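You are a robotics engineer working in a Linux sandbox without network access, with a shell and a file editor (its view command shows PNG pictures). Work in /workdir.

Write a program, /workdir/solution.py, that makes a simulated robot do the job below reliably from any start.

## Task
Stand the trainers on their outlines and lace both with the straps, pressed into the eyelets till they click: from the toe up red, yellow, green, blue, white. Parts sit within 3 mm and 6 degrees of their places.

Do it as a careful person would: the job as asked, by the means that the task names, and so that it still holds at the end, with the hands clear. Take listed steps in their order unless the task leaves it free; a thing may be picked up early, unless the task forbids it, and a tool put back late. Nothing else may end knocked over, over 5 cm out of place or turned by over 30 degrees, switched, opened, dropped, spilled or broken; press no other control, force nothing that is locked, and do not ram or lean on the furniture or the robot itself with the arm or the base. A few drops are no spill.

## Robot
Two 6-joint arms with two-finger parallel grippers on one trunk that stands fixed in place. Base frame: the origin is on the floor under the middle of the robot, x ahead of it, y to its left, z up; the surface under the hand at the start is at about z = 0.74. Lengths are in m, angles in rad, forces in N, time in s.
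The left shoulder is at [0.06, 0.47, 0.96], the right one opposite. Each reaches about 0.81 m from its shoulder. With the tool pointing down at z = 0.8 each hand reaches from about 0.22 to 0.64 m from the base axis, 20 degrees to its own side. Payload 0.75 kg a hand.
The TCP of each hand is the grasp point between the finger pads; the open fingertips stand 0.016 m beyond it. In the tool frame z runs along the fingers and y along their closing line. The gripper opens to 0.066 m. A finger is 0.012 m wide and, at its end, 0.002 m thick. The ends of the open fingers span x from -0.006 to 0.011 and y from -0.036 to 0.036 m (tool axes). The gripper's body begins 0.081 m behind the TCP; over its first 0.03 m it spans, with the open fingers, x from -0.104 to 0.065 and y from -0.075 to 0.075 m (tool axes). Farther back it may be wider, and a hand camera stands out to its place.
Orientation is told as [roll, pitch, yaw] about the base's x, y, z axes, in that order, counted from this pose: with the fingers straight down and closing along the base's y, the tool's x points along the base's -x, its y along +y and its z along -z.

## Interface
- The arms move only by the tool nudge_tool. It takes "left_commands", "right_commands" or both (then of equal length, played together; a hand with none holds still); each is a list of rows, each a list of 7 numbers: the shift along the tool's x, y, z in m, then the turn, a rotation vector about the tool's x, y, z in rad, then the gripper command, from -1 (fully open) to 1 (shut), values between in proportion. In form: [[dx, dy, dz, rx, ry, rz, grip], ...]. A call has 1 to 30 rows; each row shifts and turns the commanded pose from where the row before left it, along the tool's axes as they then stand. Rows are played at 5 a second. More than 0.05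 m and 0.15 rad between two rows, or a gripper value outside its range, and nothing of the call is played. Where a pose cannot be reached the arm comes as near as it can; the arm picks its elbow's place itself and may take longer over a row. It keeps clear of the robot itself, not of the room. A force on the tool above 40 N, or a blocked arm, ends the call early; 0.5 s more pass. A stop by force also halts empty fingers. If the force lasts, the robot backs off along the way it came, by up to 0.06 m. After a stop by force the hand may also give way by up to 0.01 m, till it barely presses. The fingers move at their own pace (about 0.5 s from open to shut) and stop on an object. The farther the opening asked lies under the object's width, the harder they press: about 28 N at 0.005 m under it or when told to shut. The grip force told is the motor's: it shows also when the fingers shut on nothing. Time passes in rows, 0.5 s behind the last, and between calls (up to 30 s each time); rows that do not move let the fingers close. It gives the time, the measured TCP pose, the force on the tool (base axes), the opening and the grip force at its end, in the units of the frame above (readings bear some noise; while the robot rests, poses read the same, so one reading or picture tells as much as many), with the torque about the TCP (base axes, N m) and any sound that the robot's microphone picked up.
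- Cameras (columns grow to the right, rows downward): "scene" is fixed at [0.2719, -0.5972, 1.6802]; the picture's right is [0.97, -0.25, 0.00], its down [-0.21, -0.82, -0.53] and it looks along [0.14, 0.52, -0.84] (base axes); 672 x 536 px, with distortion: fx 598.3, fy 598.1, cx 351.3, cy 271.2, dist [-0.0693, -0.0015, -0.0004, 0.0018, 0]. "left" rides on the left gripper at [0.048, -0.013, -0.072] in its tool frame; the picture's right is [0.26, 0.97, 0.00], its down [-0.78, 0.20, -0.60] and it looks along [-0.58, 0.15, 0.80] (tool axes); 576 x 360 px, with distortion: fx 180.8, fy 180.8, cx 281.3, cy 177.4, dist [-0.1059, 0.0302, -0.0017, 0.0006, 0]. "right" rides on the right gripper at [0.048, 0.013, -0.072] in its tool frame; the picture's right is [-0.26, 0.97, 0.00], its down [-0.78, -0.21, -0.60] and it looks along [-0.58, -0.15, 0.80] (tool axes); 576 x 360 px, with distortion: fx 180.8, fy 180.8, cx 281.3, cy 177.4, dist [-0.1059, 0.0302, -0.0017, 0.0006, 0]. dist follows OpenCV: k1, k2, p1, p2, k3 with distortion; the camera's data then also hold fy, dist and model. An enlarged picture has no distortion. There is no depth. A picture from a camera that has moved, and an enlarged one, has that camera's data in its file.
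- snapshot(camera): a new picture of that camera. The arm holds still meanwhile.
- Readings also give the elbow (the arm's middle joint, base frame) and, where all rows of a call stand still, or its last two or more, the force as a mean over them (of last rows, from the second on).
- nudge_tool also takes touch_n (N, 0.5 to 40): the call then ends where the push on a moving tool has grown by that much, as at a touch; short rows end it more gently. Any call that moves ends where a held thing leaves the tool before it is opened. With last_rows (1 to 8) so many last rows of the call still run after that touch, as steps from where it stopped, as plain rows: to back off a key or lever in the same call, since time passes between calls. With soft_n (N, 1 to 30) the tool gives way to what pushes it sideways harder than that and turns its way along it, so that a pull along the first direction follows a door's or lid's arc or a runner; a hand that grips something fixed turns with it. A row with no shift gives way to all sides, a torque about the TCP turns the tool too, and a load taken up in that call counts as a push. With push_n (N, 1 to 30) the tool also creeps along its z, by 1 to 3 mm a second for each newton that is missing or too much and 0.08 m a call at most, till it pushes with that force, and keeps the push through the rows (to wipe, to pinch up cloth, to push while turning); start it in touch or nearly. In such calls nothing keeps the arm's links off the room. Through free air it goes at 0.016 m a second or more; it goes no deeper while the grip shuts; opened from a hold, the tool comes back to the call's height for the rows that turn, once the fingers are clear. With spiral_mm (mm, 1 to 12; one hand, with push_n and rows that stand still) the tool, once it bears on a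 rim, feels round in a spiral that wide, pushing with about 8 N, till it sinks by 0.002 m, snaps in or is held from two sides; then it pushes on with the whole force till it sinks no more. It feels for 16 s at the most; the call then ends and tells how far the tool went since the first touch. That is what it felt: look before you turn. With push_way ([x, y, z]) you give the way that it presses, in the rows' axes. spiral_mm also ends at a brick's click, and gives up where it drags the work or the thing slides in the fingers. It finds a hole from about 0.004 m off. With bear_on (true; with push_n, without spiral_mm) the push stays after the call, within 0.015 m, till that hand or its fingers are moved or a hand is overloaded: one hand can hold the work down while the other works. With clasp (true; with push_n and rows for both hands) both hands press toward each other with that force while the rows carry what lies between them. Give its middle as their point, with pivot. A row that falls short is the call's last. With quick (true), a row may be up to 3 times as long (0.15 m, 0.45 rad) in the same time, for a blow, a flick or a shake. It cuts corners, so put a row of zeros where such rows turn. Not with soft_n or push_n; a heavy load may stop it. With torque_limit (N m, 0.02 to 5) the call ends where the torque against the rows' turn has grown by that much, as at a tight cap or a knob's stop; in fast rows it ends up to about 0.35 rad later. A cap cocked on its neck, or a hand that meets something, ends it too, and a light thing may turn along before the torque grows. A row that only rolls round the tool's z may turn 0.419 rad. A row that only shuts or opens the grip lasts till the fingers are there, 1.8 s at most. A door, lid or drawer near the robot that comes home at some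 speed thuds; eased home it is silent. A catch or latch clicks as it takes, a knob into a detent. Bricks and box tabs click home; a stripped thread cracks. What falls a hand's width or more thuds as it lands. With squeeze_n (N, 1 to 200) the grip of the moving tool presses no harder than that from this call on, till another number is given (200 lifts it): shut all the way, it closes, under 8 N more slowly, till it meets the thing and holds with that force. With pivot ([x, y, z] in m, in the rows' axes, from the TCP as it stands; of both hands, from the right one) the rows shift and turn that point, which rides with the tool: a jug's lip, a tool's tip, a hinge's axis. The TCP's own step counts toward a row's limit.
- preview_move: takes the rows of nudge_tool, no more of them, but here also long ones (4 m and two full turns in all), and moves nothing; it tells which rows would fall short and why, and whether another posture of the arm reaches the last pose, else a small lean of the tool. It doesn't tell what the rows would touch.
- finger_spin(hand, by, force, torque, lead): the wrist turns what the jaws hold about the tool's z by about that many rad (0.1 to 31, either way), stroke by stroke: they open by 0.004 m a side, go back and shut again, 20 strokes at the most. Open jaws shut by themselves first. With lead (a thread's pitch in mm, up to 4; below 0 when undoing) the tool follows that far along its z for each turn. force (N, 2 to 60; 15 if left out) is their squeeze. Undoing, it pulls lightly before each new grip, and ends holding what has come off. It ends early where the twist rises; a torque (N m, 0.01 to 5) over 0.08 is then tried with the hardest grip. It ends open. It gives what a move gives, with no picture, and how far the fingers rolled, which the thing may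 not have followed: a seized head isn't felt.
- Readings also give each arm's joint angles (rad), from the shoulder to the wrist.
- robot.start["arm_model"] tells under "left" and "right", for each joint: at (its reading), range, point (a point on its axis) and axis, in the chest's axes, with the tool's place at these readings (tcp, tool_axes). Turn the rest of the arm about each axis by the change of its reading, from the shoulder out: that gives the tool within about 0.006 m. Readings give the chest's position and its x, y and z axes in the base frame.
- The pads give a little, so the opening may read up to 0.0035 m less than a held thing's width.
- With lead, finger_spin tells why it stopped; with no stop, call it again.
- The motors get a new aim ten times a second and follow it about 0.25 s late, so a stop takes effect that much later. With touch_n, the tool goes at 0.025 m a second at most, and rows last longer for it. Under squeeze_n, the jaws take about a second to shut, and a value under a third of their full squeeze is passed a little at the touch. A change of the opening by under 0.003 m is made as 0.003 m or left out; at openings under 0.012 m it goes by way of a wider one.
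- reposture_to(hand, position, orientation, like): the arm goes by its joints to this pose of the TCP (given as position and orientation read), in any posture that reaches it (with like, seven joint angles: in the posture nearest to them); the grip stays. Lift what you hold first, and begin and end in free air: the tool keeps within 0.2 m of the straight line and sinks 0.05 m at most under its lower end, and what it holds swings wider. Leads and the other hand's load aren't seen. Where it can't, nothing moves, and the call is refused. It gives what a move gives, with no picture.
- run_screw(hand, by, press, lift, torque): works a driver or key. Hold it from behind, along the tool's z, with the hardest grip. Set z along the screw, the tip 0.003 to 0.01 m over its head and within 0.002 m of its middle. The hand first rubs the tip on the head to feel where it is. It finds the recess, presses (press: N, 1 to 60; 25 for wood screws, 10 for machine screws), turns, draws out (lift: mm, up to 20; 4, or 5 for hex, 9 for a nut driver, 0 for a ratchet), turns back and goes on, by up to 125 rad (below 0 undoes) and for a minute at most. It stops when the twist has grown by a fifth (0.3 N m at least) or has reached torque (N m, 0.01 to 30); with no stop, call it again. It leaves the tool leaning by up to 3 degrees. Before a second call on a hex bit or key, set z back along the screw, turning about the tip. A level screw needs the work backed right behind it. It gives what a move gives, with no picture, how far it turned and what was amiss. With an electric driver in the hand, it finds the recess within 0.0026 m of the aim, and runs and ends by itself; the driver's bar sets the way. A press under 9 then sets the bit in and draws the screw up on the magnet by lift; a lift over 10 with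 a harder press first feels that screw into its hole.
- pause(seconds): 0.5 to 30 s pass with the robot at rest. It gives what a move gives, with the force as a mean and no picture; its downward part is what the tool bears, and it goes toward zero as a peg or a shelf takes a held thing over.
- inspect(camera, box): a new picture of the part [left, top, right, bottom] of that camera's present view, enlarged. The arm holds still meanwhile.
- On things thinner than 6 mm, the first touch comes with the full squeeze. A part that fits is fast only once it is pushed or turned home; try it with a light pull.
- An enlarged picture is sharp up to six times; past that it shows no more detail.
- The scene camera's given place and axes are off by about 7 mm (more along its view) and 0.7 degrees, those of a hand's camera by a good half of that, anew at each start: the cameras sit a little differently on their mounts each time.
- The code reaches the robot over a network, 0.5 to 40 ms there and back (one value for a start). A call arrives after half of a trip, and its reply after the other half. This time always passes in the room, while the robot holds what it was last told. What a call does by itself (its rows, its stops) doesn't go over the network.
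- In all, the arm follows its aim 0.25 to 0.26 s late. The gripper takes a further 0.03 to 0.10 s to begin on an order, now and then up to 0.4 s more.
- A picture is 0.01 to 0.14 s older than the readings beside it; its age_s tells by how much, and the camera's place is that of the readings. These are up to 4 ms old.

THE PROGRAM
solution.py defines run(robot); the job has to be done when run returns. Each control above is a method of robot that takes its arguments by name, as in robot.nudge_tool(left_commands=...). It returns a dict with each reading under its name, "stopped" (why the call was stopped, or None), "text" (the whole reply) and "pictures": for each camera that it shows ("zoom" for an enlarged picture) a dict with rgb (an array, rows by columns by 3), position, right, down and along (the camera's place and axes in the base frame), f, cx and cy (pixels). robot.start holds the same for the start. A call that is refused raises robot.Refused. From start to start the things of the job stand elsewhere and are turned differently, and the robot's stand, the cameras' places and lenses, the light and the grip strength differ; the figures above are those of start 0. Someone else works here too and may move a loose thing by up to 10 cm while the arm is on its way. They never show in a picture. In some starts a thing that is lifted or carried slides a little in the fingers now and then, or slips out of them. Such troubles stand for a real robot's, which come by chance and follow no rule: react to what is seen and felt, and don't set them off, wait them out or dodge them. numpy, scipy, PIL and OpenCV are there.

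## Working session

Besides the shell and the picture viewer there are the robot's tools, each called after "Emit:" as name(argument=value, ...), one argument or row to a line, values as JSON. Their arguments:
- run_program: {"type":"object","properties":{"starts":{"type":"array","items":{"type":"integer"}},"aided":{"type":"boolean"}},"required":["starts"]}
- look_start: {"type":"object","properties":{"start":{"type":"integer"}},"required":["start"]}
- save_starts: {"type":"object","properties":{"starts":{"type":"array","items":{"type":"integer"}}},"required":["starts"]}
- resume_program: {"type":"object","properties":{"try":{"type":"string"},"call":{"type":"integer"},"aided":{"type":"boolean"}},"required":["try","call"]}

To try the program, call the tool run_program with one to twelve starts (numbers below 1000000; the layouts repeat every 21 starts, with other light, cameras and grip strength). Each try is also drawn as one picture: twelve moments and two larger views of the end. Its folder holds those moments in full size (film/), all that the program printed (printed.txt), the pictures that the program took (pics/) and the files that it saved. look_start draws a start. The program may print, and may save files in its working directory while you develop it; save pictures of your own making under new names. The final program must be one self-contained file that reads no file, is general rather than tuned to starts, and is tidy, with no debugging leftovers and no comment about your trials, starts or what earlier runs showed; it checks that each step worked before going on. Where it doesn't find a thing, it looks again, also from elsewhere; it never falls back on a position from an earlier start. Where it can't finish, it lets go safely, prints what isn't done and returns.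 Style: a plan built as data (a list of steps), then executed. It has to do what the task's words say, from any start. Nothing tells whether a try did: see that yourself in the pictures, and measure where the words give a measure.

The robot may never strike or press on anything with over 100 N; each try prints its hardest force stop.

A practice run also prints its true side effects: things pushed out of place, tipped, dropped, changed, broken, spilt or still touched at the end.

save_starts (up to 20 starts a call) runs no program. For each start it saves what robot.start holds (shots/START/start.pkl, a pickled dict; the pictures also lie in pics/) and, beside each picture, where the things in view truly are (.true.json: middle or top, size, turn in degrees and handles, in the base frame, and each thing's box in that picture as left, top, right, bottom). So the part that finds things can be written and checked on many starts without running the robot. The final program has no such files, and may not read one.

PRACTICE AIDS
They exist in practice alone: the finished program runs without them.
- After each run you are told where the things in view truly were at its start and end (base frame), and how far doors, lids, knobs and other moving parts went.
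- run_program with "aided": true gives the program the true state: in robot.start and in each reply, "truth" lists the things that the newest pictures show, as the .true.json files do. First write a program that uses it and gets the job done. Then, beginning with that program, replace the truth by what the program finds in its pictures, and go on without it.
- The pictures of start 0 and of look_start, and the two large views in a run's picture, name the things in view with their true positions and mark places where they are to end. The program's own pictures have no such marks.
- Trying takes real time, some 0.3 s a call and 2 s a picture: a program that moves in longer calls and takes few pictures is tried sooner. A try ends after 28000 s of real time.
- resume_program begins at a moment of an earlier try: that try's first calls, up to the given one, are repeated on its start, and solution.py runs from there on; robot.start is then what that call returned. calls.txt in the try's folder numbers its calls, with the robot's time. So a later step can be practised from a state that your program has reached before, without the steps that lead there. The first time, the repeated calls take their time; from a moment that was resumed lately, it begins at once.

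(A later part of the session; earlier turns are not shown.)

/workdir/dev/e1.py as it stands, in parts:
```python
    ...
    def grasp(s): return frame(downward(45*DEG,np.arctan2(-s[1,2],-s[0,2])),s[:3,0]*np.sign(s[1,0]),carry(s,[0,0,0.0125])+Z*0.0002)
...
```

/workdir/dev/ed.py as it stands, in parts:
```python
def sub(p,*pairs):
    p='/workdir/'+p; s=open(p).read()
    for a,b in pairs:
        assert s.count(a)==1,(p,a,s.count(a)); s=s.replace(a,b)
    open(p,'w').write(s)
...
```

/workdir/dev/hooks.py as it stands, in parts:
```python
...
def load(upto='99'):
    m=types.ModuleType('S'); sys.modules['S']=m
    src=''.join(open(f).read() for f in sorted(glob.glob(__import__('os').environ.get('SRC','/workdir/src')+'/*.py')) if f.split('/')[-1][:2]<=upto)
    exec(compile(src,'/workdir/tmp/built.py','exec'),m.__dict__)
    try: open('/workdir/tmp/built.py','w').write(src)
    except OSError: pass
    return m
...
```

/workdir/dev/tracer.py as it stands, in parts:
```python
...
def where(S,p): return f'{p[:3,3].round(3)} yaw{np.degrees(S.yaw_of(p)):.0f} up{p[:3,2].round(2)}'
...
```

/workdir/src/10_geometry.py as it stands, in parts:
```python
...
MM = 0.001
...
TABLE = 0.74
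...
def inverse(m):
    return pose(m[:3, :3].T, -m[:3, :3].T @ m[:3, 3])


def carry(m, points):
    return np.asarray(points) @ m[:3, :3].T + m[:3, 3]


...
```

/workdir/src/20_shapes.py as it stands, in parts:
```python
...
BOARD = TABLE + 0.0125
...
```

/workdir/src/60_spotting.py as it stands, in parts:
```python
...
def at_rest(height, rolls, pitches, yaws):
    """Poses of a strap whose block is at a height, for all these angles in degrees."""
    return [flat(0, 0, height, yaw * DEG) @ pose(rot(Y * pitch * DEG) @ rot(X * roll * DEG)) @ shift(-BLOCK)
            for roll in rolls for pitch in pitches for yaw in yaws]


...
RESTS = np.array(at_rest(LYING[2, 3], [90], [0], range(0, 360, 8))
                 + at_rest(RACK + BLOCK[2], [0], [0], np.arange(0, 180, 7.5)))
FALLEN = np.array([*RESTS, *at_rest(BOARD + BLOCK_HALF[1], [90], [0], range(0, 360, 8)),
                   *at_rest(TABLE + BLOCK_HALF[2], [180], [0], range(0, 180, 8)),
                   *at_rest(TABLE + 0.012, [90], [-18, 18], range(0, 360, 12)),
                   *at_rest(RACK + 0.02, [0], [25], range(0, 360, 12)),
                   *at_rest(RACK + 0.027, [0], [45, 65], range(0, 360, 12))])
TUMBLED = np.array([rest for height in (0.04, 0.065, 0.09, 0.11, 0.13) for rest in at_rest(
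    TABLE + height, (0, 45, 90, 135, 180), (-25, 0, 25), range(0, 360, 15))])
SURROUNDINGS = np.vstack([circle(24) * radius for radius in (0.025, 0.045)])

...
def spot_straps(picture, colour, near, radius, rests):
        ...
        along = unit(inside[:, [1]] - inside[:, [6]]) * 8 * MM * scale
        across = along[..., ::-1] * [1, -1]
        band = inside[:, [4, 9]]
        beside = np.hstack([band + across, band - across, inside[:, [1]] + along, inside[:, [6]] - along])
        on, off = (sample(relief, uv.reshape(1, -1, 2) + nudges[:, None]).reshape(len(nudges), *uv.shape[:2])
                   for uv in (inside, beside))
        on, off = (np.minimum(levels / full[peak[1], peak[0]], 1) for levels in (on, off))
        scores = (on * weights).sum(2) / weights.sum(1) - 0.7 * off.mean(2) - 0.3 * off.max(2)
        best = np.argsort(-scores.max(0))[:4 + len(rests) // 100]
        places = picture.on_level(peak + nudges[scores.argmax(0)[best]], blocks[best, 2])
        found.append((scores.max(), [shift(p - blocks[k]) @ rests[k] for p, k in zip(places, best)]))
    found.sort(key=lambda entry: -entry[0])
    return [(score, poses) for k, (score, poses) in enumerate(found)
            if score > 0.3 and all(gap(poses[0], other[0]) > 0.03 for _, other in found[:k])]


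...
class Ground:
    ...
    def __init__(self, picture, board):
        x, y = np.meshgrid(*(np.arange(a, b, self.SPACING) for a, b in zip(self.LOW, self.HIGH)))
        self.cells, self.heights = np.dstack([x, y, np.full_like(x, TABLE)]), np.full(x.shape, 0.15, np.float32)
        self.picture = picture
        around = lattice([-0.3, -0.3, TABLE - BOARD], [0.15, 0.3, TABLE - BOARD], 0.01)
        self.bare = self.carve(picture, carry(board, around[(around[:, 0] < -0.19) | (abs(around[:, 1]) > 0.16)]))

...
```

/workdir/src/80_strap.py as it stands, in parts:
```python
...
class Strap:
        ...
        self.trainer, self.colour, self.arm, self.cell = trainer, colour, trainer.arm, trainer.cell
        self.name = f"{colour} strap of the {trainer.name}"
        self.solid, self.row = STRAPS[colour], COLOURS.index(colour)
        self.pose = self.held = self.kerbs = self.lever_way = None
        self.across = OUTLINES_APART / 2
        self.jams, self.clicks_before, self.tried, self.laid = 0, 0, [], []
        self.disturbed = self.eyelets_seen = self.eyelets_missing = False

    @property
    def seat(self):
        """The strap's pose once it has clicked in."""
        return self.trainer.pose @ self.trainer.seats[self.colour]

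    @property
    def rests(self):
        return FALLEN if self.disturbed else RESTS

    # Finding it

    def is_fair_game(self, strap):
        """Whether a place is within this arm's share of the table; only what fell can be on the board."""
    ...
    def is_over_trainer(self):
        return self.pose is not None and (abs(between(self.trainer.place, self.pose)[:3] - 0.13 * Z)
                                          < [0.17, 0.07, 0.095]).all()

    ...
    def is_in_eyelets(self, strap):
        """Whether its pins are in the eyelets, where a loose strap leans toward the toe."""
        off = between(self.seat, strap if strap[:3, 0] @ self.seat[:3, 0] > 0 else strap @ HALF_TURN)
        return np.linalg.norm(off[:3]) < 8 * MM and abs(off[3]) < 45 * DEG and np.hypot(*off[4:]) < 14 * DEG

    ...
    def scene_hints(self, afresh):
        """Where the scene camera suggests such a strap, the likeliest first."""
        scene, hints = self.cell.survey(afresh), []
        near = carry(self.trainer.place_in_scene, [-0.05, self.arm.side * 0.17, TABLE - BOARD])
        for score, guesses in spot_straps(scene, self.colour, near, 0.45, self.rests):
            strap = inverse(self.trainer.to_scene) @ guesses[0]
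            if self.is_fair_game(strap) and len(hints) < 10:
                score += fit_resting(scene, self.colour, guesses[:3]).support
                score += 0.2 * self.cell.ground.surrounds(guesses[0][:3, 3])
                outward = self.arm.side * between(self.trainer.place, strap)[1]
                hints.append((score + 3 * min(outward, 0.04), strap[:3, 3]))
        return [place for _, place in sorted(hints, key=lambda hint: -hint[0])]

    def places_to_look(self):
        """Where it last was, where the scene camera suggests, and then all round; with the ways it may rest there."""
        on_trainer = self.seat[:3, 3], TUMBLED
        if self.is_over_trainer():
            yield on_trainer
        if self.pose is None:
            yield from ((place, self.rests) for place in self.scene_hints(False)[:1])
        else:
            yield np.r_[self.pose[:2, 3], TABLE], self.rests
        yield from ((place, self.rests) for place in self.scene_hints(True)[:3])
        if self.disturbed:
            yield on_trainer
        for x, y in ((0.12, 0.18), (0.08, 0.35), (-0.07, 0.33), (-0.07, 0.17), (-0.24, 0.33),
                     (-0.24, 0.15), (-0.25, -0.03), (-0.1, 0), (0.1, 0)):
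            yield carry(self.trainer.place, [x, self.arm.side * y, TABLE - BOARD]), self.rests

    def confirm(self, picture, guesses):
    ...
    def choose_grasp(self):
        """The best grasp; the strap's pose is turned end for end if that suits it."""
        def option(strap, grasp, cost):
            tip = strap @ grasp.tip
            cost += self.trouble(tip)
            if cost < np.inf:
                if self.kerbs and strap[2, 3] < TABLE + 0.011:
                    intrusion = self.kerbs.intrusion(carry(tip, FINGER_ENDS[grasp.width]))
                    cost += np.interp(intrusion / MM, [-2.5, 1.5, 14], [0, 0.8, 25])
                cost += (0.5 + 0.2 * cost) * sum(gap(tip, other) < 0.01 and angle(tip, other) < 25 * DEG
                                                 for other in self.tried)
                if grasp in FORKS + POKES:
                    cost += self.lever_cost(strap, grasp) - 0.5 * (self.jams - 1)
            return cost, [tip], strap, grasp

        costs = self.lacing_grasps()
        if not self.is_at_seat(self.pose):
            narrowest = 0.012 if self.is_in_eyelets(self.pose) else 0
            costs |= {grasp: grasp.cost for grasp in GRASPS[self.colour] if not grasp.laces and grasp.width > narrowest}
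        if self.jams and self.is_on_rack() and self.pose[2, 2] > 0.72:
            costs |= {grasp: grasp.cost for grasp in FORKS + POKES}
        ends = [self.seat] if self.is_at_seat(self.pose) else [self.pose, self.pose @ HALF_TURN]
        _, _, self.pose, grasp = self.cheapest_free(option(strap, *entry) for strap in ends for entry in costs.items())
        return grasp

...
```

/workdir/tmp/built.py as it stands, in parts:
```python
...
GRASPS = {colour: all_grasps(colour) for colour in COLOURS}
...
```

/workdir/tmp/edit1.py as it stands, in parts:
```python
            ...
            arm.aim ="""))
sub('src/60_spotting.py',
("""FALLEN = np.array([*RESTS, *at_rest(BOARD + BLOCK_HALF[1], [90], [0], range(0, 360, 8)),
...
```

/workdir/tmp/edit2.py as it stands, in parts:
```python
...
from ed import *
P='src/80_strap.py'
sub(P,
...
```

```bash
cd /workdir; cat tmp/pops3.py; cat src/20_shapes.py | sed -n 1,110p
```

```text
import sys,glob,re,numpy as np,pickle
np.set_printoptions(precision=1,suppress=True,linewidth=220)
rows=[]
for f in sorted(sum((glob.glob(f'/workdir/runs/{r}_*/printed.txt') for r in sys.argv[1].split(',')),[])):
    L=[re.sub(' +',' ',l.strip()) for l in open(f,errors='ignore') if l.strip()]
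    nums=lambda l:np.array([float(x) for x in re.findall(r'-?\d+\.\d*',l)])
    for i,l in enumerate(L):
        m=re.search(r'scene_hints (\w+) strap of the (\w+)',l)
        if m: col=m[2][0]+'-'+m[1]
        m=re.search(r'is_seated (\w+) False',l)
        if m: col=col[:2]+m[1]
        if ' snap' in l and 'note' in l:
            k=i
            while k<len(L) and ' thread ' not in L[k]: k+=1
            ms=[x for x in L[i:k] if ' measure [' in x and 'shoe' in x]
            b=[x for x in L[:i] if ' measure [' in x][-1]
            if not ms or k>=len(L) or sum(' snap' in x for x in L[i:k])>1: continue
            g=(['a b c d e']+[x for x in L[:i] if 'grasp L' in x])[-1].split()
            pop=any(' pop ' in x for x in L[i:k]); v=nums(ms[-1].split('measure')[1]); 
            rows.append(dict(run=f.split('/')[-2].replace('_start',':'),t=l.split()[0],col=col,pop=pop,seat=v[:6],shoe=v[6:12],hold=v[-6:],w=v[12],before=nums(b.split('measure')[1]),g=g[2]+g[4],early='press' not in L[i+1],F=nums(l.split(' F ')[1]),ok='True' in L[k].split()[2]))
pickle.dump(rows,open('/workdir/tmp/pops3.pkl','wb'))
import collections
print(collections.Counter((r['col'],r['pop']) for r in rows))
for side in 'lr':
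    R=[r for r in rows if r['col']==side+'-red']
    for key in('seat','hold','before'):
        V=np.array([r[key][:6] for r in R if not r['pop']]); print(side,key,len(V),np.median(V,0),V.std(0))
    for r in R:
        if r['pop']: print('  POP',r['run'],r['t'],r['g'],'early' if r['early'] else '','before',r['before'][:6],'seat',r['seat'],'hold',r['hold'],'F',r['F'],r['ok'])
# ------------------------------------------------------------------ shapes
# Strap axes: x along it, z up (the pins point down), origin midway between
# the undersides of its two heads.  Trainer axes: x from toe to heel, origin
# under its middle.  Tip axes: the tool's, origin midway between the fingertips.

COLOURS = ("red", "yellow", "green", "blue", "white")
PIN_SPAN = dict(zip(COLOURS, np.array([48.55, 53.1, 54.8, 56.5, 59.5]) * MM))
BLOCK_HALF = np.array([7.94, 4.47, 5.39]) * MM
BLOCK = np.array([0, 0, 9.56]) * MM
EYELETS = np.array([
    [[-33.30, -24.46, 80.59], [-33.29, 24.09, 80.59]],
    [[-17.40, -27.20, 89.41], [-17.40, 25.91, 89.41]],
    [[-1.55, -28.22, 98.26], [-1.55, 26.57, 98.26]],
    [[14.32, -29.06, 107.10], [14.32, 27.43, 107.10]],
    [[30.38, -30.57, 114.70], [30.38, 28.95, 114.70]]]) * MM
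EYELET_SLOPES = np.array([30, 30, 30, 30, 20]) * DEG
SEAT_HEIGHT = 2.9 * MM
SEAT_SLIP = np.array([0, -1.0, -0.2]) * MM
LEANING = step(np.r_[0, 1.5 * MM, -2.8 * MM, -27 * DEG, 0, 0])
BOARD = TABLE + 0.0125
RACK = TABLE + 0.014
OUTLINES_APART = 0.136
TIP = shift([0.0025, 0, 0.016])
FULL_OPENING = 0.066


def circle(count):
    t = np.linspace(0, 2 * np.pi, count, endpoint=False)
    return np.c_[np.cos(t), np.sin(t), np.zeros(count)]


class Solid:
    """A union of convex lumps, seen by its silhouette."""

    def __init__(self, lumps, shown=None):
        self.lumps = lumps
        self.points = np.vstack(lumps)
        self.shown = shown

    def hulls(self, picture, where):
        for lump in self.lumps:
            uv = picture.project(carry(where, lump))
            order = cv2.convexHull(uv.astype(np.float32), returnPoints=False)[:, 0]
            yield lump[order], uv[order]

    def outline(self, picture, where, spacing=4.0):
        """Points on the silhouette and its outward normals in the picture."""
        points, normals, owners, sides = [], [], [], []
        for k, (corners, uv) in enumerate(self.hulls(picture, where)):
            edge = np.roll(uv, -1, 0) - uv
            length = np.linalg.norm(edge, axis=1) + 1e-9
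            out = np.c_[edge[:, 1], -edge[:, 0]] / length[:, None]
            out *= np.sign((out * (uv - uv.mean(0))).sum())
            sides.append((out, (out * uv).sum(1)))
            run = np.r_[0, np.cumsum(length)]
            at = np.arange(spacing / 2, run[-1], spacing)
            i = np.searchsorted(run, at) - 1
            part = ((at - run[i]) / length[i])[:, None]
            points.append(corners[i] * (1 - part) + np.roll(corners, -1, 0)[i] * part)
            normals.append(out[i])
            owners.append(np.full(len(i), k))
        points, normals, owners = map(np.concatenate, (points, normals, owners))
        probes = picture.project(carry(where, points)) + 1.5 * normals
        keep = self.shown(points) if self.shown else np.ones(len(points), bool)
        for k, (out, offset) in enumerate(sides):
            keep &= (owners == k) | ((probes @ out.T - offset).max(1) > 0)
        return points[keep], normals[keep]

    def mask(self, picture, where):
        out = np.zeros(picture.rgb.shape[:2], np.uint8)
        for _, uv in self.hulls(picture, where):
            corners = np.round(np.clip(uv, -8000, 8000) * 8).astype(np.int32)
            cv2.fillConvexPoly(out, corners, 1, shift=3)
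        return out


def strap_solid(colour):
    half, ring = PIN_SPAN[colour] / 2, circle(16)
    t = np.linspace(0, np.pi / 2, 4)
    ball = np.array([[np.cos(a) * np.cos(b), np.cos(a) * np.sin(b), np.sin(a)]
                     for a in t for b in t])
    corner = BLOCK_HALF + (ball - 1) * 2.4 * MM
    lumps = [BLOCK + np.vstack([corner * [i, j, k]
                                for i in (-1, 1) for j in (-1, 1) for k in (-1, 1)])]
    for end in (-1, 1):
        for profile in ([(3.9, 0), (3.9, 3.04), (3.06, 3.88)],
                        [(1.44, 0), (1.44, -6.9), (0.6, -8.5)]):
            lumps.append(np.vstack([(ring * r + Z * z) * MM + X * end * half
                                    for r, z in profile]))
        cuts = [X * end * x + MM * (ring[:, [2, 0, 1]] * [0, 3.23, 1.7]
                                    + Z * (7.11 - 5.05 * (x / half) ** 1.94))
                for x in np.linspace(7 * MM, half - 2 * MM, 4)]
        lumps += [np.vstack(cuts[i:i + 2]) for i in range(3)]
    return Solid(lumps)


STRAPS = {colour: strap_solid(colour) for colour in COLOURS}
SEATED = {colour: Solid(solid.lumps, lambda points: points[:, 2] > -MM) for colour, solid in STRAPS.items()}


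def turned(strap, vector):
    """A strap's pose after a turn about its block."""
    return strap @ pose(rot(vector), BLOCK) @ shift(-BLOCK)


def finger_solid(opening, length=0.022):
    lumps = [np.array([[x, side * (opening / 2 + y), -back]
                       for back in (0, length)
                       for x, skew in ((4.95 * MM + 0.199 * back, 0.028),
                                       (-4.95 * MM - 0.339 * back, -0.028))
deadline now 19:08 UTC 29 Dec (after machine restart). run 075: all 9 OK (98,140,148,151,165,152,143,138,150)
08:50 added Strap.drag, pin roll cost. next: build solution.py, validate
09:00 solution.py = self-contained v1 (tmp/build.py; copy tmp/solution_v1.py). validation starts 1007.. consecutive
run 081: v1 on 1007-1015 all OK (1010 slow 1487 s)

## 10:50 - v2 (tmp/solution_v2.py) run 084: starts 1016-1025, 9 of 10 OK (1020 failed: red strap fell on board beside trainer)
```

```bash
cd /workdir; python3 tmp/pops3.py 075,076,077,078,079,080,082,083 2>&1 | cut -c1-260; python3 - <<'E'
import pickle,numpy as np
R=pickle.load(open('/workdir/tmp/pops3.pkl','rb'))
np.set_printoptions(precision=1,suppress=True,linewidth=200)
R=[r for r in R if r['col'].endswith('red')]
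for r in sorted(R,key=lambda r:-r['seat'][2])[:34]: print('POP' if r['pop'] else '   ',r['run'],r['col'],r['g'],'E' if r['early'] else ' ','seat',r['seat'],'hold',r['hold'],'w',r['w'])
E
```

```text
Counter({('r-red', False): 21, ('r-yellow', False): 19, ('l-red', False): 18, ('l-yellow', False): 18, ('l-green', False): 17, ('r-green', False): 17, ('l-blue', False): 9, ('r-blue', False): 9, ('l-white', False): 9, ('r-white', False): 9, ('l-red', True): 4}
l seat 18 [-0.1 -1.1 -0.2 -1.6 -0.1 -0.3] [0.1 0.1 0.1 0.6 0.2 0.4]
l hold 18 [ 0.  -0.4  0.1 -4.  -0.5  0.6] [0.1 0.8 0.8 1.8 0.6 0.6]
l before 18 [ 0.2 -1.2  1.2 -0.6  0.2 -0.5] [0.3 0.3 0.2 0.3 0.2 0.3]
  POP 075:165 189s slant54flip1  before [ 0.3 -0.9  0.8 -0.6  0.7 -0.1] seat [-0.1 -0.8  0.1 -2.  -0.4 -0.4] hold [-0.1 -0.   0.2 -4.3 -0.6  1.7] F [ 6.7  9.2 30.9] True
  POP 082:1010 163s slant60flip1  before [ 0.2 -0.9  1.2 -1.7  0.4 -0.7] seat [-0.1 -1.   0.  -2.7 -0.1 -1. ] hold [ 0.2 -0.7  0.2 -5.1 -1.5  1.2] F [13.3 15.6 26.7] True
  POP 082:1010 205s slant54flip1  before [ 0.3 -0.8  1.5 -0.8  0.5 -0.6] seat [-0.2 -0.8  0.1 -2.3 -0.4 -0.3] hold [ 0.1  0.4 -0.1 -2.9 -1.1  1.4] F [-3.3 -9.8 24.5] True
  POP 083:58 167s slant54flip1  before [ 0.2 -1.   1.5 -0.4  0.1 -0.8] seat [-0.1 -0.9  0.  -1.6 -0.2 -1.1] hold [ 0.2 -0.9  0.1 -6.3 -1.5  1.5] F [ 6.3  3.1 26.5] True
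r seat 21 [ 0.  -1.1 -0.1 -1.6  0.1  0.2] [0.1 0.1 0.3 0.8 0.2 0.5]
r hold 21 [ 0.  -0.7  0.1 -5.1  0.1 -0.1] [0.2 1.5 1.5 1.6 0.6 0.4]
r before 21 [-0.2 -1.2  1.2 -0.6  0.   0.3] [0.3 0.3 0.5 0.6 0.2 0.3]
POP 075:165 l-red slant54flip1   seat [-0.1 -0.8  0.1 -2.  -0.4 -0.4] hold [-0.1 -0.   0.2 -4.3 -0.6  1.7] w 15.0
POP 082:1010 l-red slant54flip1   seat [-0.2 -0.8  0.1 -2.3 -0.4 -0.3] hold [ 0.1  0.4 -0.1 -2.9 -1.1  1.4] w 14.9
    083:63 r-red slant54flip1   seat [ 0.1 -0.9  0.1 -1.4  0.4 -0. ] hold [ 0.4 -0.8 -0.  -6.2 -0.9  0.1] w 14.9
    075:138 r-red slant46flip1   seat [ 0.  -1.1 -0.  -1.   0.2  0.2] hold [-0.1  2.9 -0.5 -3.5  0.7 -0.2] w 14.7
    075:143 r-red slant54flip1   seat [ 0.  -1.  -0.  -1.5  0.2 -0.1] hold [ 0.  -0.5  0.  -4.6  0.1 -0. ] w 14.8
    075:150 r-red slant54flip1   seat [ 0.1 -1.1 -0.  -1.5  0.1  0.6] hold [-0.1 -0.7  0.1 -5.6  0.7 -0.4] w 14.8
    075:152 r-red slant54flip1   seat [ 0.1 -1.  -0.  -1.4  0.2  0.5] hold [-0.  -0.5  0.3 -4.8  0.5  0.3] w 14.9
POP 082:1010 l-red slant60flip1   seat [-0.1 -1.   0.  -2.7 -0.1 -1. ] hold [ 0.2 -0.7  0.2 -5.1 -1.5  1.2] w 15.1
POP 083:58 l-red slant54flip1   seat [-0.1 -0.9  0.  -1.6 -0.2 -1.1] hold [ 0.2 -0.9  0.1 -6.3 -1.5  1.5] w 15.1
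    083:97 r-red slant54flip1   seat [ 0.1 -1.  -0.  -1.4  0.3 -0.1] hold [ 0.2 -0.5  0.2 -4.9 -0.5 -0.4] w 15.0
    075:140 r-red slant54flip1   seat [ 0.  -1.2 -0.1 -1.2  0.1 -0.1] hold [ 0.1 -0.5  0.  -4.1 -0.1  0.4] w 14.8
    075:143 l-red slant66flip1   seat [-0.1 -1.1 -0.1 -1.2  0.   0. ] hold [ 0.  -0.  -1.9 -2.1 -0.2  0.5] w 14.8
    075:98 l-red slant66flip1   seat [-0.2 -0.9 -0.1 -1.2 -0.1  0. ] hold [ 0.1 -0.2  0.1 -4.  -1.6  2.7] w 15.2
    075:98 r-red slant54flip1   seat [ 0.1 -1.  -0.1 -1.9  0.3 -0.4] hold [ 0.2 -1.6  0.7 -6.6  0.  -0.1] w 15.0
    080:152 r-red slant54flip1   seat [ 0.  -1.1 -0.1 -1.6  0.2  0.2] hold [-0.  -0.6  0.2 -5.3  0.1  0.4] w 14.9
    082:1010 r-red slant54flip1   seat [ 0.  -1.3 -0.1 -1.8  0.   0.7] hold [-0.2 -3.   0.6 -5.1  1.4  0.1] w 15.1
    083:101 l-red slant54flip1   seat [-0.2 -1.1 -0.1 -1.7 -0.1 -0.8] hold [-0.2 -1.3  0.7 -3.5  0.4  0.7] w 15.2
    083:101 r-red slant54flip1   seat [ 0.1 -1.  -0.1 -1.6  0.4  0.1] hold [ 0.2 -1.8  1.1 -5.4 -0.1 -0.8] w 15.2
    083:1010 l-red slant60flip1   seat [-0.2 -0.9 -0.1 -2.  -0.2 -0.3] hold [-0.2 -0.8  0.2 -7.1  0.4  0.4] w 14.9
    083:150 l-red slant54flip1   seat [-0.1 -1.1 -0.1 -1.6 -0.  -0.9] hold [ 0.1 -0.5  0.  -4.5 -1.1  0.9] w 14.8
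    083:150 r-red slant54flip1   seat [ 0.  -1.1 -0.1 -1.6  0.1  0.2] hold [ 0.2 -0.5 -0.1 -4.9 -0.5  0.3] w 14.8
    083:32 l-red slant54flip1   seat [-0.2 -1.1 -0.1 -1.3 -0.2  0.1] hold [-0.1 -0.6  0.2 -5.  -0.6  0.8] w 14.8
    083:58 l-red slant54flip1   seat [-0.1 -0.9 -0.1 -1.8 -0.1 -1. ] hold [ 0.  -0.5 -0.1 -3.9 -0.8  1.7] w 15.1
    083:63 l-red slant54flip1   seat [ 0.  -1.  -0.1 -2.   0.1 -0.4] hold [-0.1 -0.5  0.2 -5.1 -0.1  0.4] w 14.9
    083:98 l-red slant66flip1   seat [-0.2 -0.8 -0.1 -1.3 -0.2  0.1] hold [ 0.  -0.4  0.1 -3.8 -1.3  1.8] w 15.2
    075:138 l-red slant50flip1   seat [-0.1 -1.1 -0.2 -2.1  0.   0.1] hold [-0.  -0.5 -2.5 -3.7 -0.4  0.3] w 14.7
    075:140 l-red slant46flip1   seat [-0.1 -1.2 -0.2 -1.   0.1 -0.9] hold [-0.   2.5 -0.7 -2.8 -0.3  0.6] w 14.8
    075:148 l-red slant54flip1   seat [-0.  -1.2 -0.2 -1.5  0.1 -0.2] hold [ 0.1 -0.4 -0.  -4.3 -1.   0.5] w 14.9
    075:150 l-red slant60flip1   seat [-0.1 -1.2 -0.2 -1.8  0.  -0.9] hold [ 0.1 -0.5 -0.1 -4.5 -0.6  0.3] w 14.8
    075:151 l-red slant60flip1   seat [-0.1 -1.1 -0.2 -2.1 -0.  -1.2] hold [-0.  -0.3  0.2 -4.5 -0.5  0.4] w 15.0
    075:151 r-red slant60flip1   seat [ 0.1 -1.3 -0.2 -2.7 -0.   0.1] hold [ 0.2 -1.7 -2.7 -5.5 -0.8  0.2] w 15.0
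    075:152 l-red slant60flip1   seat [-0.2 -1.2 -0.2 -1.8 -0.1 -0.7] hold [-0.2  0.   0.2 -2.6  0.3  0.3] w 14.9
    079:152 r-red slant54flip1   seat [ 0.  -1.1 -0.2 -1.8  0.2 -0.1] hold [ 0.1 -1.6  0.9 -4.  -0.  -0.2] w 14.9
    083:143 l-red slant54flip1   seat [-0.1 -1.1 -0.2 -1.5 -0.1 -0.5] hold [-0.  -0.1  0.1 -4.4 -0.5  1.1] w 14.8
```

```bash
cd /workdir; grep -an "pop\|snap" runs/084_start1020/calls.txt | head -20; head -c 600 runs/084_start1020/calls.txt; for r in 075_start165 082_start1010 083_start58; do echo == $r; grep -av '^$' runs/$r/printed.txt | sed 's/  */ /g' | grep -a -A7 ' pop ' | cut -c1-170; done
```

```text
1 2.8 s nudge_tool
2 2.8 s inspect
3 2.9 s inspect
4 4.7 s nudge_tool
5 4.8 s inspect
6 8.8 s nudge_tool
7 8.8 s inspect
8 8.9 s inspect
9 9.0 s inspect
10 9.1 s inspect
11 9.1 s inspect
12 9.2 s inspect
13 9.3 s inspect
14 9.3 s inspect
15 9.4 s inspect
16 9.8 s preview_move
17 14.3 s nudge_tool
18 14.4 s inspect
19 14.5 s preview_move
20 17.4 s nudge_tool
21 17.5 s inspect
22 17.6 s preview_move
23 19.9 s nudge_tool
24 20.0 s inspect
25 20.1 s preview_move
26 21.9 s nudge_tool
27 21.9 s inspect
28 22.1 s preview_move
29 23.7 s nudge_tool
30 23.7 s inspect
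31 23.9 s inspect
32 24.1 s preview_== 075_start165
195s note right pop F [-1. -1.6 0.8]
196s thread True [ 0.4 18.9 15.4] [-2. -0.5 -0.3] F[12. 14.8 -7.8]
199s is_seated red False [-2.1 3.2 -4.1] [ 2.9 -1.8 -0.5] sup 0.05/9
199s missing left ['red'] clicks [0, 0]
201s is_seated red False [ -0.8 -1. -11.6] [-28.4 6.1 0.6] sup 0.08/15
203s confirm True sup 0.69/113 [ 0.518 -0.092 0.832] yaw-92 up[-1. 0.03 0.01]
 grasp S-hgt slant90 lean-46 flip-1 askew10 trouble 1.34 kerb -72.5 jams 0
211s track True sup 0.83/121 [ 0.6 -3.5 -41.5] [ 0.4 -0.8 0.7]
== 082_start1010
169s note right pop F [-0.5 -1.6 -0.5]
170s thread True [ 0.1 19.6 10.9] [-2.3 0.4 -1.2] F[12.2 14.7 -9.2]
174s is_seated red False [-0.1 0. -2.5] [ 2.5 -2.5 1. ] sup 0.04/8
174s missing left ['red'] clicks [0, 0]
175s is_seated red False [ 0.1 0.4 -8.5] [-27.1 -1.9 0.8] sup 0.04/8
177s confirm True sup 0.64/101 [ 0.512 -0.102 0.834] yaw-90 up[-1. 0. 0.02]
 grasp L-ends slant54 lean0 flip1 askew0 trouble 0.00 kerb -76.3 jams 0
183s track True sup 0.70/182 [ 1.3 2.5 -47.1] [-0.3 0.9 -0.2]
--
210s note right pop F [ 0.6 -1.2 -2.2]
211s thread True [ 2.7 20.7 18.2] [-2.5 -0.7 -0.3] F[12. 13.7 -7.8]
211s mend MEND left done ['red']
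216s missing right [] clicks [0, 0]
216s mend MEND right done []
== checkpoint 8 call 230 t 217.0 lace left red
216s scene_hints red strap of the right trainer [[(0.66), (0.31)]]
223s confirm True sup 0.90/147 [0.678 0.32 0.742] yaw-158 up[-0.38 0.92 0. ]
== 083_start58
172s note right pop F [-5.9 -7.4 0.9]
173s thread True [ 0.1 17.9 8.1] [-0.9 0.4 -1.1] F[11.3 14.1 -6.8]
176s is_seated red False [-0.2 -2.4 -8.2] [0.8 0.1 0.7] sup 0.07/14
176s missing left ['red'] clicks [0, 0]
177s is_seated red False [-0.2 -2.3 -7.8] [ 0.3 -0.1 0.5] sup 0.06/11
179s confirm True sup 0.73/115 [ 0.517 -0.101 0.834] yaw-90 up[-1. 0. 0.01]
 grasp S-pin slant90 lean0 flip-1 askew10 trouble 2.93 kerb -74.7 jams 0
182s track True sup 0.79/208 [ -0.2 3.8 -53.4] [-0.1 0.8 -0. ]
```

```bash
cd /workdir; cp -r src tmp/src_v2; python3 - <<'E'
import sys; sys.path.insert(0,'dev')
from ed import *
sub('src/60_spotting.py',
('''TUMBLED = np.array([rest for height in (0.04, 0.065, 0.09, 0.11, 0.13) for rest in at_rest(
    TABLE + height, (0, 45, 90, 135, 180), (-25, 0, 25), range(0, 360, 15))])
''','''PROPPED = at_rest(TABLE + 0.03, range(0, 360, 45), (35, 50, 65), range(0, 360, 15))
ASTRAY = np.array([*PROPPED, *FALLEN])
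TUMBLED = np.array(PROPPED + [rest for height in (0.04, 0.065, 0.09, 0.11, 0.13) for rest in at_rest(
    TABLE + height, (0, 45, 90, 135, 180), (-25, 0, 25), range(0, 360, 15))])
'''),
('''        best = np.argsort(-scores.max(0))[:4 + len(rests) // 100]
''','''        ranking = np.argsort(-scores.max(0))
        best_of_its_kind = np.unique(ranking // 72, return_index=True)[1]
        best = ranking[np.union1d(best_of_its_kind, np.arange(4 + len(rests) // 200))]
'''),
('''        self.cells, self.heights = np.dstack([x, y, np.full_like(x, TABLE)]), np.full(x.shape, 0.15, np.float32)
        self.picture = picture
''','''        self.cells, self.picture = np.dstack([x, y, np.full_like(x, TABLE)]), picture
        x, y, _ = np.moveaxis(carry(inverse(board), self.cells), 2, 0)
        self.heights = np.float32(np.where((abs(x) < 0.17) & (abs(y) < 0.135), np.interp(x, *PROFILE), 0.15))
'''))
sub('src/20_shapes.py',('''OUTLINES_APART = 0.136
''','''OUTLINES_APART = 0.136
PROFILE = (-0.16, -0.05, 0.03), (0.065, 0.092, 0.142)
'''))
sub('src/80_strap.py',
('''    @property
    def rests(self):
        return FALLEN if self.disturbed else RESTS

''',''),
('''near, 0.45, self.rests):''','''near, 0.45, FALLEN if self.disturbed else RESTS):'''),
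('''        on_trainer = self.seat[:3, 3], TUMBLED
''','''        on_trainer, rests = (self.seat[:3, 3], TUMBLED), ASTRAY if self.disturbed else RESTS
'''),
('''((place, self.rests) for place in self.scene_hints(False)''','''((place, rests) for place in self.scene_hints(False)'''),
('''TABLE], self.rests
''','''TABLE], rests
'''),
('''((place, self.rests) for place in self.scene_hints(True)''','''((place, rests) for place in self.scene_hints(True)'''),
('''TABLE - BOARD]), self.rests
''','''TABLE - BOARD]), rests
'''),
('''            narrowest = 0.012 if self.is_in_eyelets(self.pose) else 0
            costs |= {grasp: grasp.cost for grasp in GRASPS[self.colour] if not grasp.laces and grasp.width > narrowest}
''','''            narrowest = 0.012 if self.is_in_eyelets(self.pose) else 0
            toll = 2.5 * self.is_over_trainer()
            costs |= {grasp: grasp.cost + toll * (grasp.width < 5 * MM) for grasp in GRASPS[self.colour]
                      if not grasp.laces and grasp.width > narrowest}
'''))
E
grep -n "def carry" -A6 src/10_geometry.py; grep -n "self.rests\|\.rests" src/*.py dev/tracer.py; cat src/70_trainer.py | sed -n 1,201p
```

```text
80:def carry(m, points):
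81-    return np.asarray(points) @ m[:3, :3].T + m[:3, 3]
82-
83-
84-def frame(z, y, place):
85-    """The pose with this z axis whose y axis is as near to y as it can be."""
86-    z = unit(z)
# ---------------------------------------------------------------- trainers

class Trainer:
    """One trainer, its outline, and the arm on its side, in whose eyes both are known."""

    def __init__(self, cell, arm):
        self.cell, self.arm = cell, arm
        self.name = "right trainer" if arm.side > 0 else "left trainer"
        self.eyelets, self.outline = Eyelets(arm.side > 0), Outline(arm.side > 0)
        self.middle = self.eyelets.points.mean(0)
        self.pose = self.place = self.place_in_scene = self.outline_fits = self.grasp = None
        self.seats = {colour: flat(*pair.mean(0) + Z * SEAT_HEIGHT, 90 * DEG)
                      for colour, pair in zip(COLOURS, self.eyelets.pairs)}
        self.laced = []

    def outline_on(self, board):
        return board @ shift(Y * self.arm.side * OUTLINES_APART / 2)

    def fit_outline(self, guess):
        """The outline as the hand's camera sees it, if it is about where the guess has it."""
        picture = self.arm.look(carry(guess, self.outline.points), 0.025)
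        for reach in (0.03, 0.008):
            fit = Fit(picture, self.outline, "paint", guess, spread(20, 4), reach, 0.05)
            guess = fit.pose
        return fit if fit.support > 0.75 and fit.count > 80 else None

    def find_outline(self):
        """Measure the outline from several sides, which also calibrates the arm."""
        guess = in_scene = self.outline_on(self.cell.board)
        fits, inward = [], -self.arm.side * DEG
        for reach in (0.012, 0.004):
            in_scene = Fit(self.cell.scene, self.outline, "paint", in_scene,
                           spread([8, 8, 0.1], [0.1, 0.1, 3]), reach, 0.05).pose
        for tilt, azimuth, distance, roll in ((25, 40, 0.25, 70), (35, 35, 0.27, 0), (30, 10, 0.33, -40),
                                              (45, 0, 0.3, 0), (40, 20, 0.33, 30), (50, 10, 0.27, -20)):
            if not self.arm.view(guess[:3, 3], tilt * DEG, azimuth * inward, distance, roll * inward, 24 * DEG):
                continue
            fit = self.fit_outline(guess)
            if not fit and not fits:
                board = spot_board(self.arm.look(guess[:3, 3], 0.2))
                fit = None if board is None else self.fit_outline(self.outline_on(board))
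            if fit:
                fits.append(fit)
                guess = learn_offsets(self.arm, fits, [])
            if len(fits) == 4:
                break
        if len(fits) < 2:
            raise Failed(f"the outline of the {self.name} was not seen")
        self.place, self.place_in_scene, self.outline_fits = guess, in_scene, fits

    def fit(self, picture, guess, doubt):
        """Fit the eyelets that the straps laced so far leave in view."""
        picture = copy(picture)
        for colour in self.laced:
            picture.hide(STRAPS[colour], guess @ self.seats[colour])
        return fit_eyelets(picture, self.eyelets, guess, doubt)

    def track(self, guess, doubt=spread(5, 3)):
        """The trainer's pose by its eyelets, if it is still about where it was."""
        fit = self.fit(self.arm.look(carry(guess, self.eyelets.points), 0.016), guess, doubt)
        return fit if fit.support > 0.7 - 0.03 * len(self.laced) and fit.count > 100 - 16 * len(self.laced) else None

    def find(self):
        """Find the trainer afresh: where it last was, else by the scene camera, else by looking round."""
        def beside(x, y):
            return shift(Z * (TABLE - BOARD)) @ self.place @ shift([x, self.arm.side * y, 0])

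        def hints():
            yield self.pose
            for afresh in (False, True):
                seen = spot_eyelets(self.cell.survey(afresh), self.eyelets,
                                    carry(self.to_scene @ beside(0, 0.14), self.middle), 0.19)
                yield None if seen is None else inverse(self.to_scene) @ seen
            for x, y in ((0, 0.14), (-0.12, 0.14), (0, 0), (0, 0.26), (-0.12, 0.26)):
                yield beside(x, y)

        def guesses(near):
            if self.laced:
                yield self.pose
            for radius in (0.075, 0.15):
                yield find_eyelets(self.arm.look(near, radius), self.eyelets, near, radius + 0.04)

        for hint in hints():
            if hint is None:
                continue
            near = carry(hint, self.middle)
            if not self.arm.view(near, 35 * DEG, np.clip(yaw_of(hint), -40 * DEG, 40 * DEG), 0.19):
                continue
            for guess in guesses(near):
                is_own = guess is not None and self.arm.side * between(self.place, guess)[1] > -0.06
                fit = self.track(guess, spread(10, 8)) if is_own else None
                if fit:
                    self.pose = fit.pose
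                    return fit
        raise Failed(f"the {self.name} was not found")

    @property
    def to_scene(self):
        """What turns a pose as this arm knows it into one as the scene camera sees it."""
        return self.place_in_scene @ inverse(self.place)

    def is_home(self):
        """Whether it stands flat between its pegs, which leave it about 2 mm of play."""
        off = between(self.place, self.pose)
        return (np.hypot(*off[:2]) < 8 * MM and abs(off[2]) < 6 * MM
                and np.hypot(*off[3:5]) < (1.7 + 0.3 * len(self.laced)) * DEG and abs(off[5]) < 3 * DEG)

    def view(self):
        """Bring the camera over the straps; False if it cannot get there."""
        self.arm.set_opening(FULL_OPENING)
        return self.arm.view(carry(self.pose, self.middle), 25 * DEG, 0, 0.15)

    def way_home(self):
        """The shift that would set it in the very middle of its outline."""
        return (carry(self.place, self.middle) - carry(self.pose, self.middle)) * [1, 1, 0]

    def take(self):
        """Pinch the nearer eyelet flap over the trainer's middle; False if it had moved."""
        arm = self.arm
        grasps = [frame(downward(tilt * DEG, 0), Y, [0.014, arm.side * 0.0297, 0.096]) for tilt in (30, 20, 10, 40)]
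        self.grasp = min(grasps, key=lambda grasp: sum(
            arm.strain(shift(Z * height) @ where @ grasp) for where in (self.pose, self.place) for height in (0, 0.06)))
        arm.set_opening(0.027)
        for back, go in ((0.04, arm.travel), (0.026, arm.move), (0.016, arm.move)):
            go(self.pose @ self.grasp @ shift(-Z * back))
            fit = self.track(self.pose)
            if not fit:
                return False
            self.pose = fit.pose
            if back < 0.03 and np.hypot(*between(self.pose @ self.grasp, arm.tip)[:2]) < 2 * MM:
                break
        arm.move(self.pose @ self.grasp @ shift(Z * MM), stride=0.004, learn=False)
        arm.work_fingers(0)
        fit = self.track(self.pose)
        if not fit or not 0.0145 < arm.opening < 0.024:
            return False
        self.pose = fit.pose
        off = between(self.pose @ self.grasp, arm.tip)
        return abs(off[0]) < 6 * MM and off[2] > -4 * MM

    def carry_to(self, where, stride=0.012, **options):
        """Move the held trainer to a pose and see how it sits then; False if it has slipped."""
        arm = self.arm
        held = inverse(arm.tip) @ self.pose
        arm.move(where @ inverse(held), stride=stride, **options)
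        fit = self.track(arm.tip @ held, spread(5, 5)) if arm.opening > 0.012 else None
        if fit:
            self.pose = fit.pose
        return fit is not None

    def set_down(self):
        """Lift the held trainer over the pegs and lower it between them; False if it slipped."""
        over = 0.052
        level = flat(*self.pose[:2, 3], BOARD + over, yaw_of(self.pose))
        if not (self.carry_to(shift(Z * 0.02) @ self.pose, 0.006) and self.carry_to(level)
                and self.carry_to(shift(Z * over) @ self.place, 0.02)):
            return False
        for x, y in ((-0.5, 0), (-0.5, 3), (-0.5, -3), (-3.5, 0), (2.5, 0)):
            aim = self.place @ shift([x * MM, y * MM, 0])
            for height in (0.044, 0.038, 0.033, 0.028):
                if not self.carry_to(shift(Z * height) @ aim, 0.004):
                    return False
                off = between(aim, self.pose)
                if np.hypot(*off[:2]) < 1.3 * MM and abs(off[5]) < 0.4 * DEG:
                    break
            if not self.carry_to(shift(-Z * 0.006) @ aim, 0.005, learn=False):
                return False
            if between(self.place, self.pose)[2] < 6 * MM:
                return True
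            if not self.carry_to(shift(Z * over) @ self.place, 0.008):
                return False
        return False

    def let_go(self):
        arm = self.arm
        arm.rest()
        arm.work_fingers(0.027)
        arm.ease(-0.035 * arm.tip[:3, 2], 0.012)

    def measure(self):
        """Find the outline and the trainer, and calibrate the arm by both."""
        self.find_outline()
        fit = self.find()
        self.place = learn_offsets(self.arm, self.outline_fits, [fit])
        self.pose = self.arm.tip @ self.arm.mount @ inverse(fit.picture.pose) @ fit.pose

    def stand(self):
        """Stand the trainer on its outline."""
        for _ in range(4):
            self.arm.set_opening(FULL_OPENING)
            self.find()
            if self.is_home():
                return
            lag = self.arm.lag.copy()
            if self.take():
                self.set_down()
            self.arm.lag = lag
            self.let_go()
        raise Failed(f"the {self.name} is not on its outline")
```

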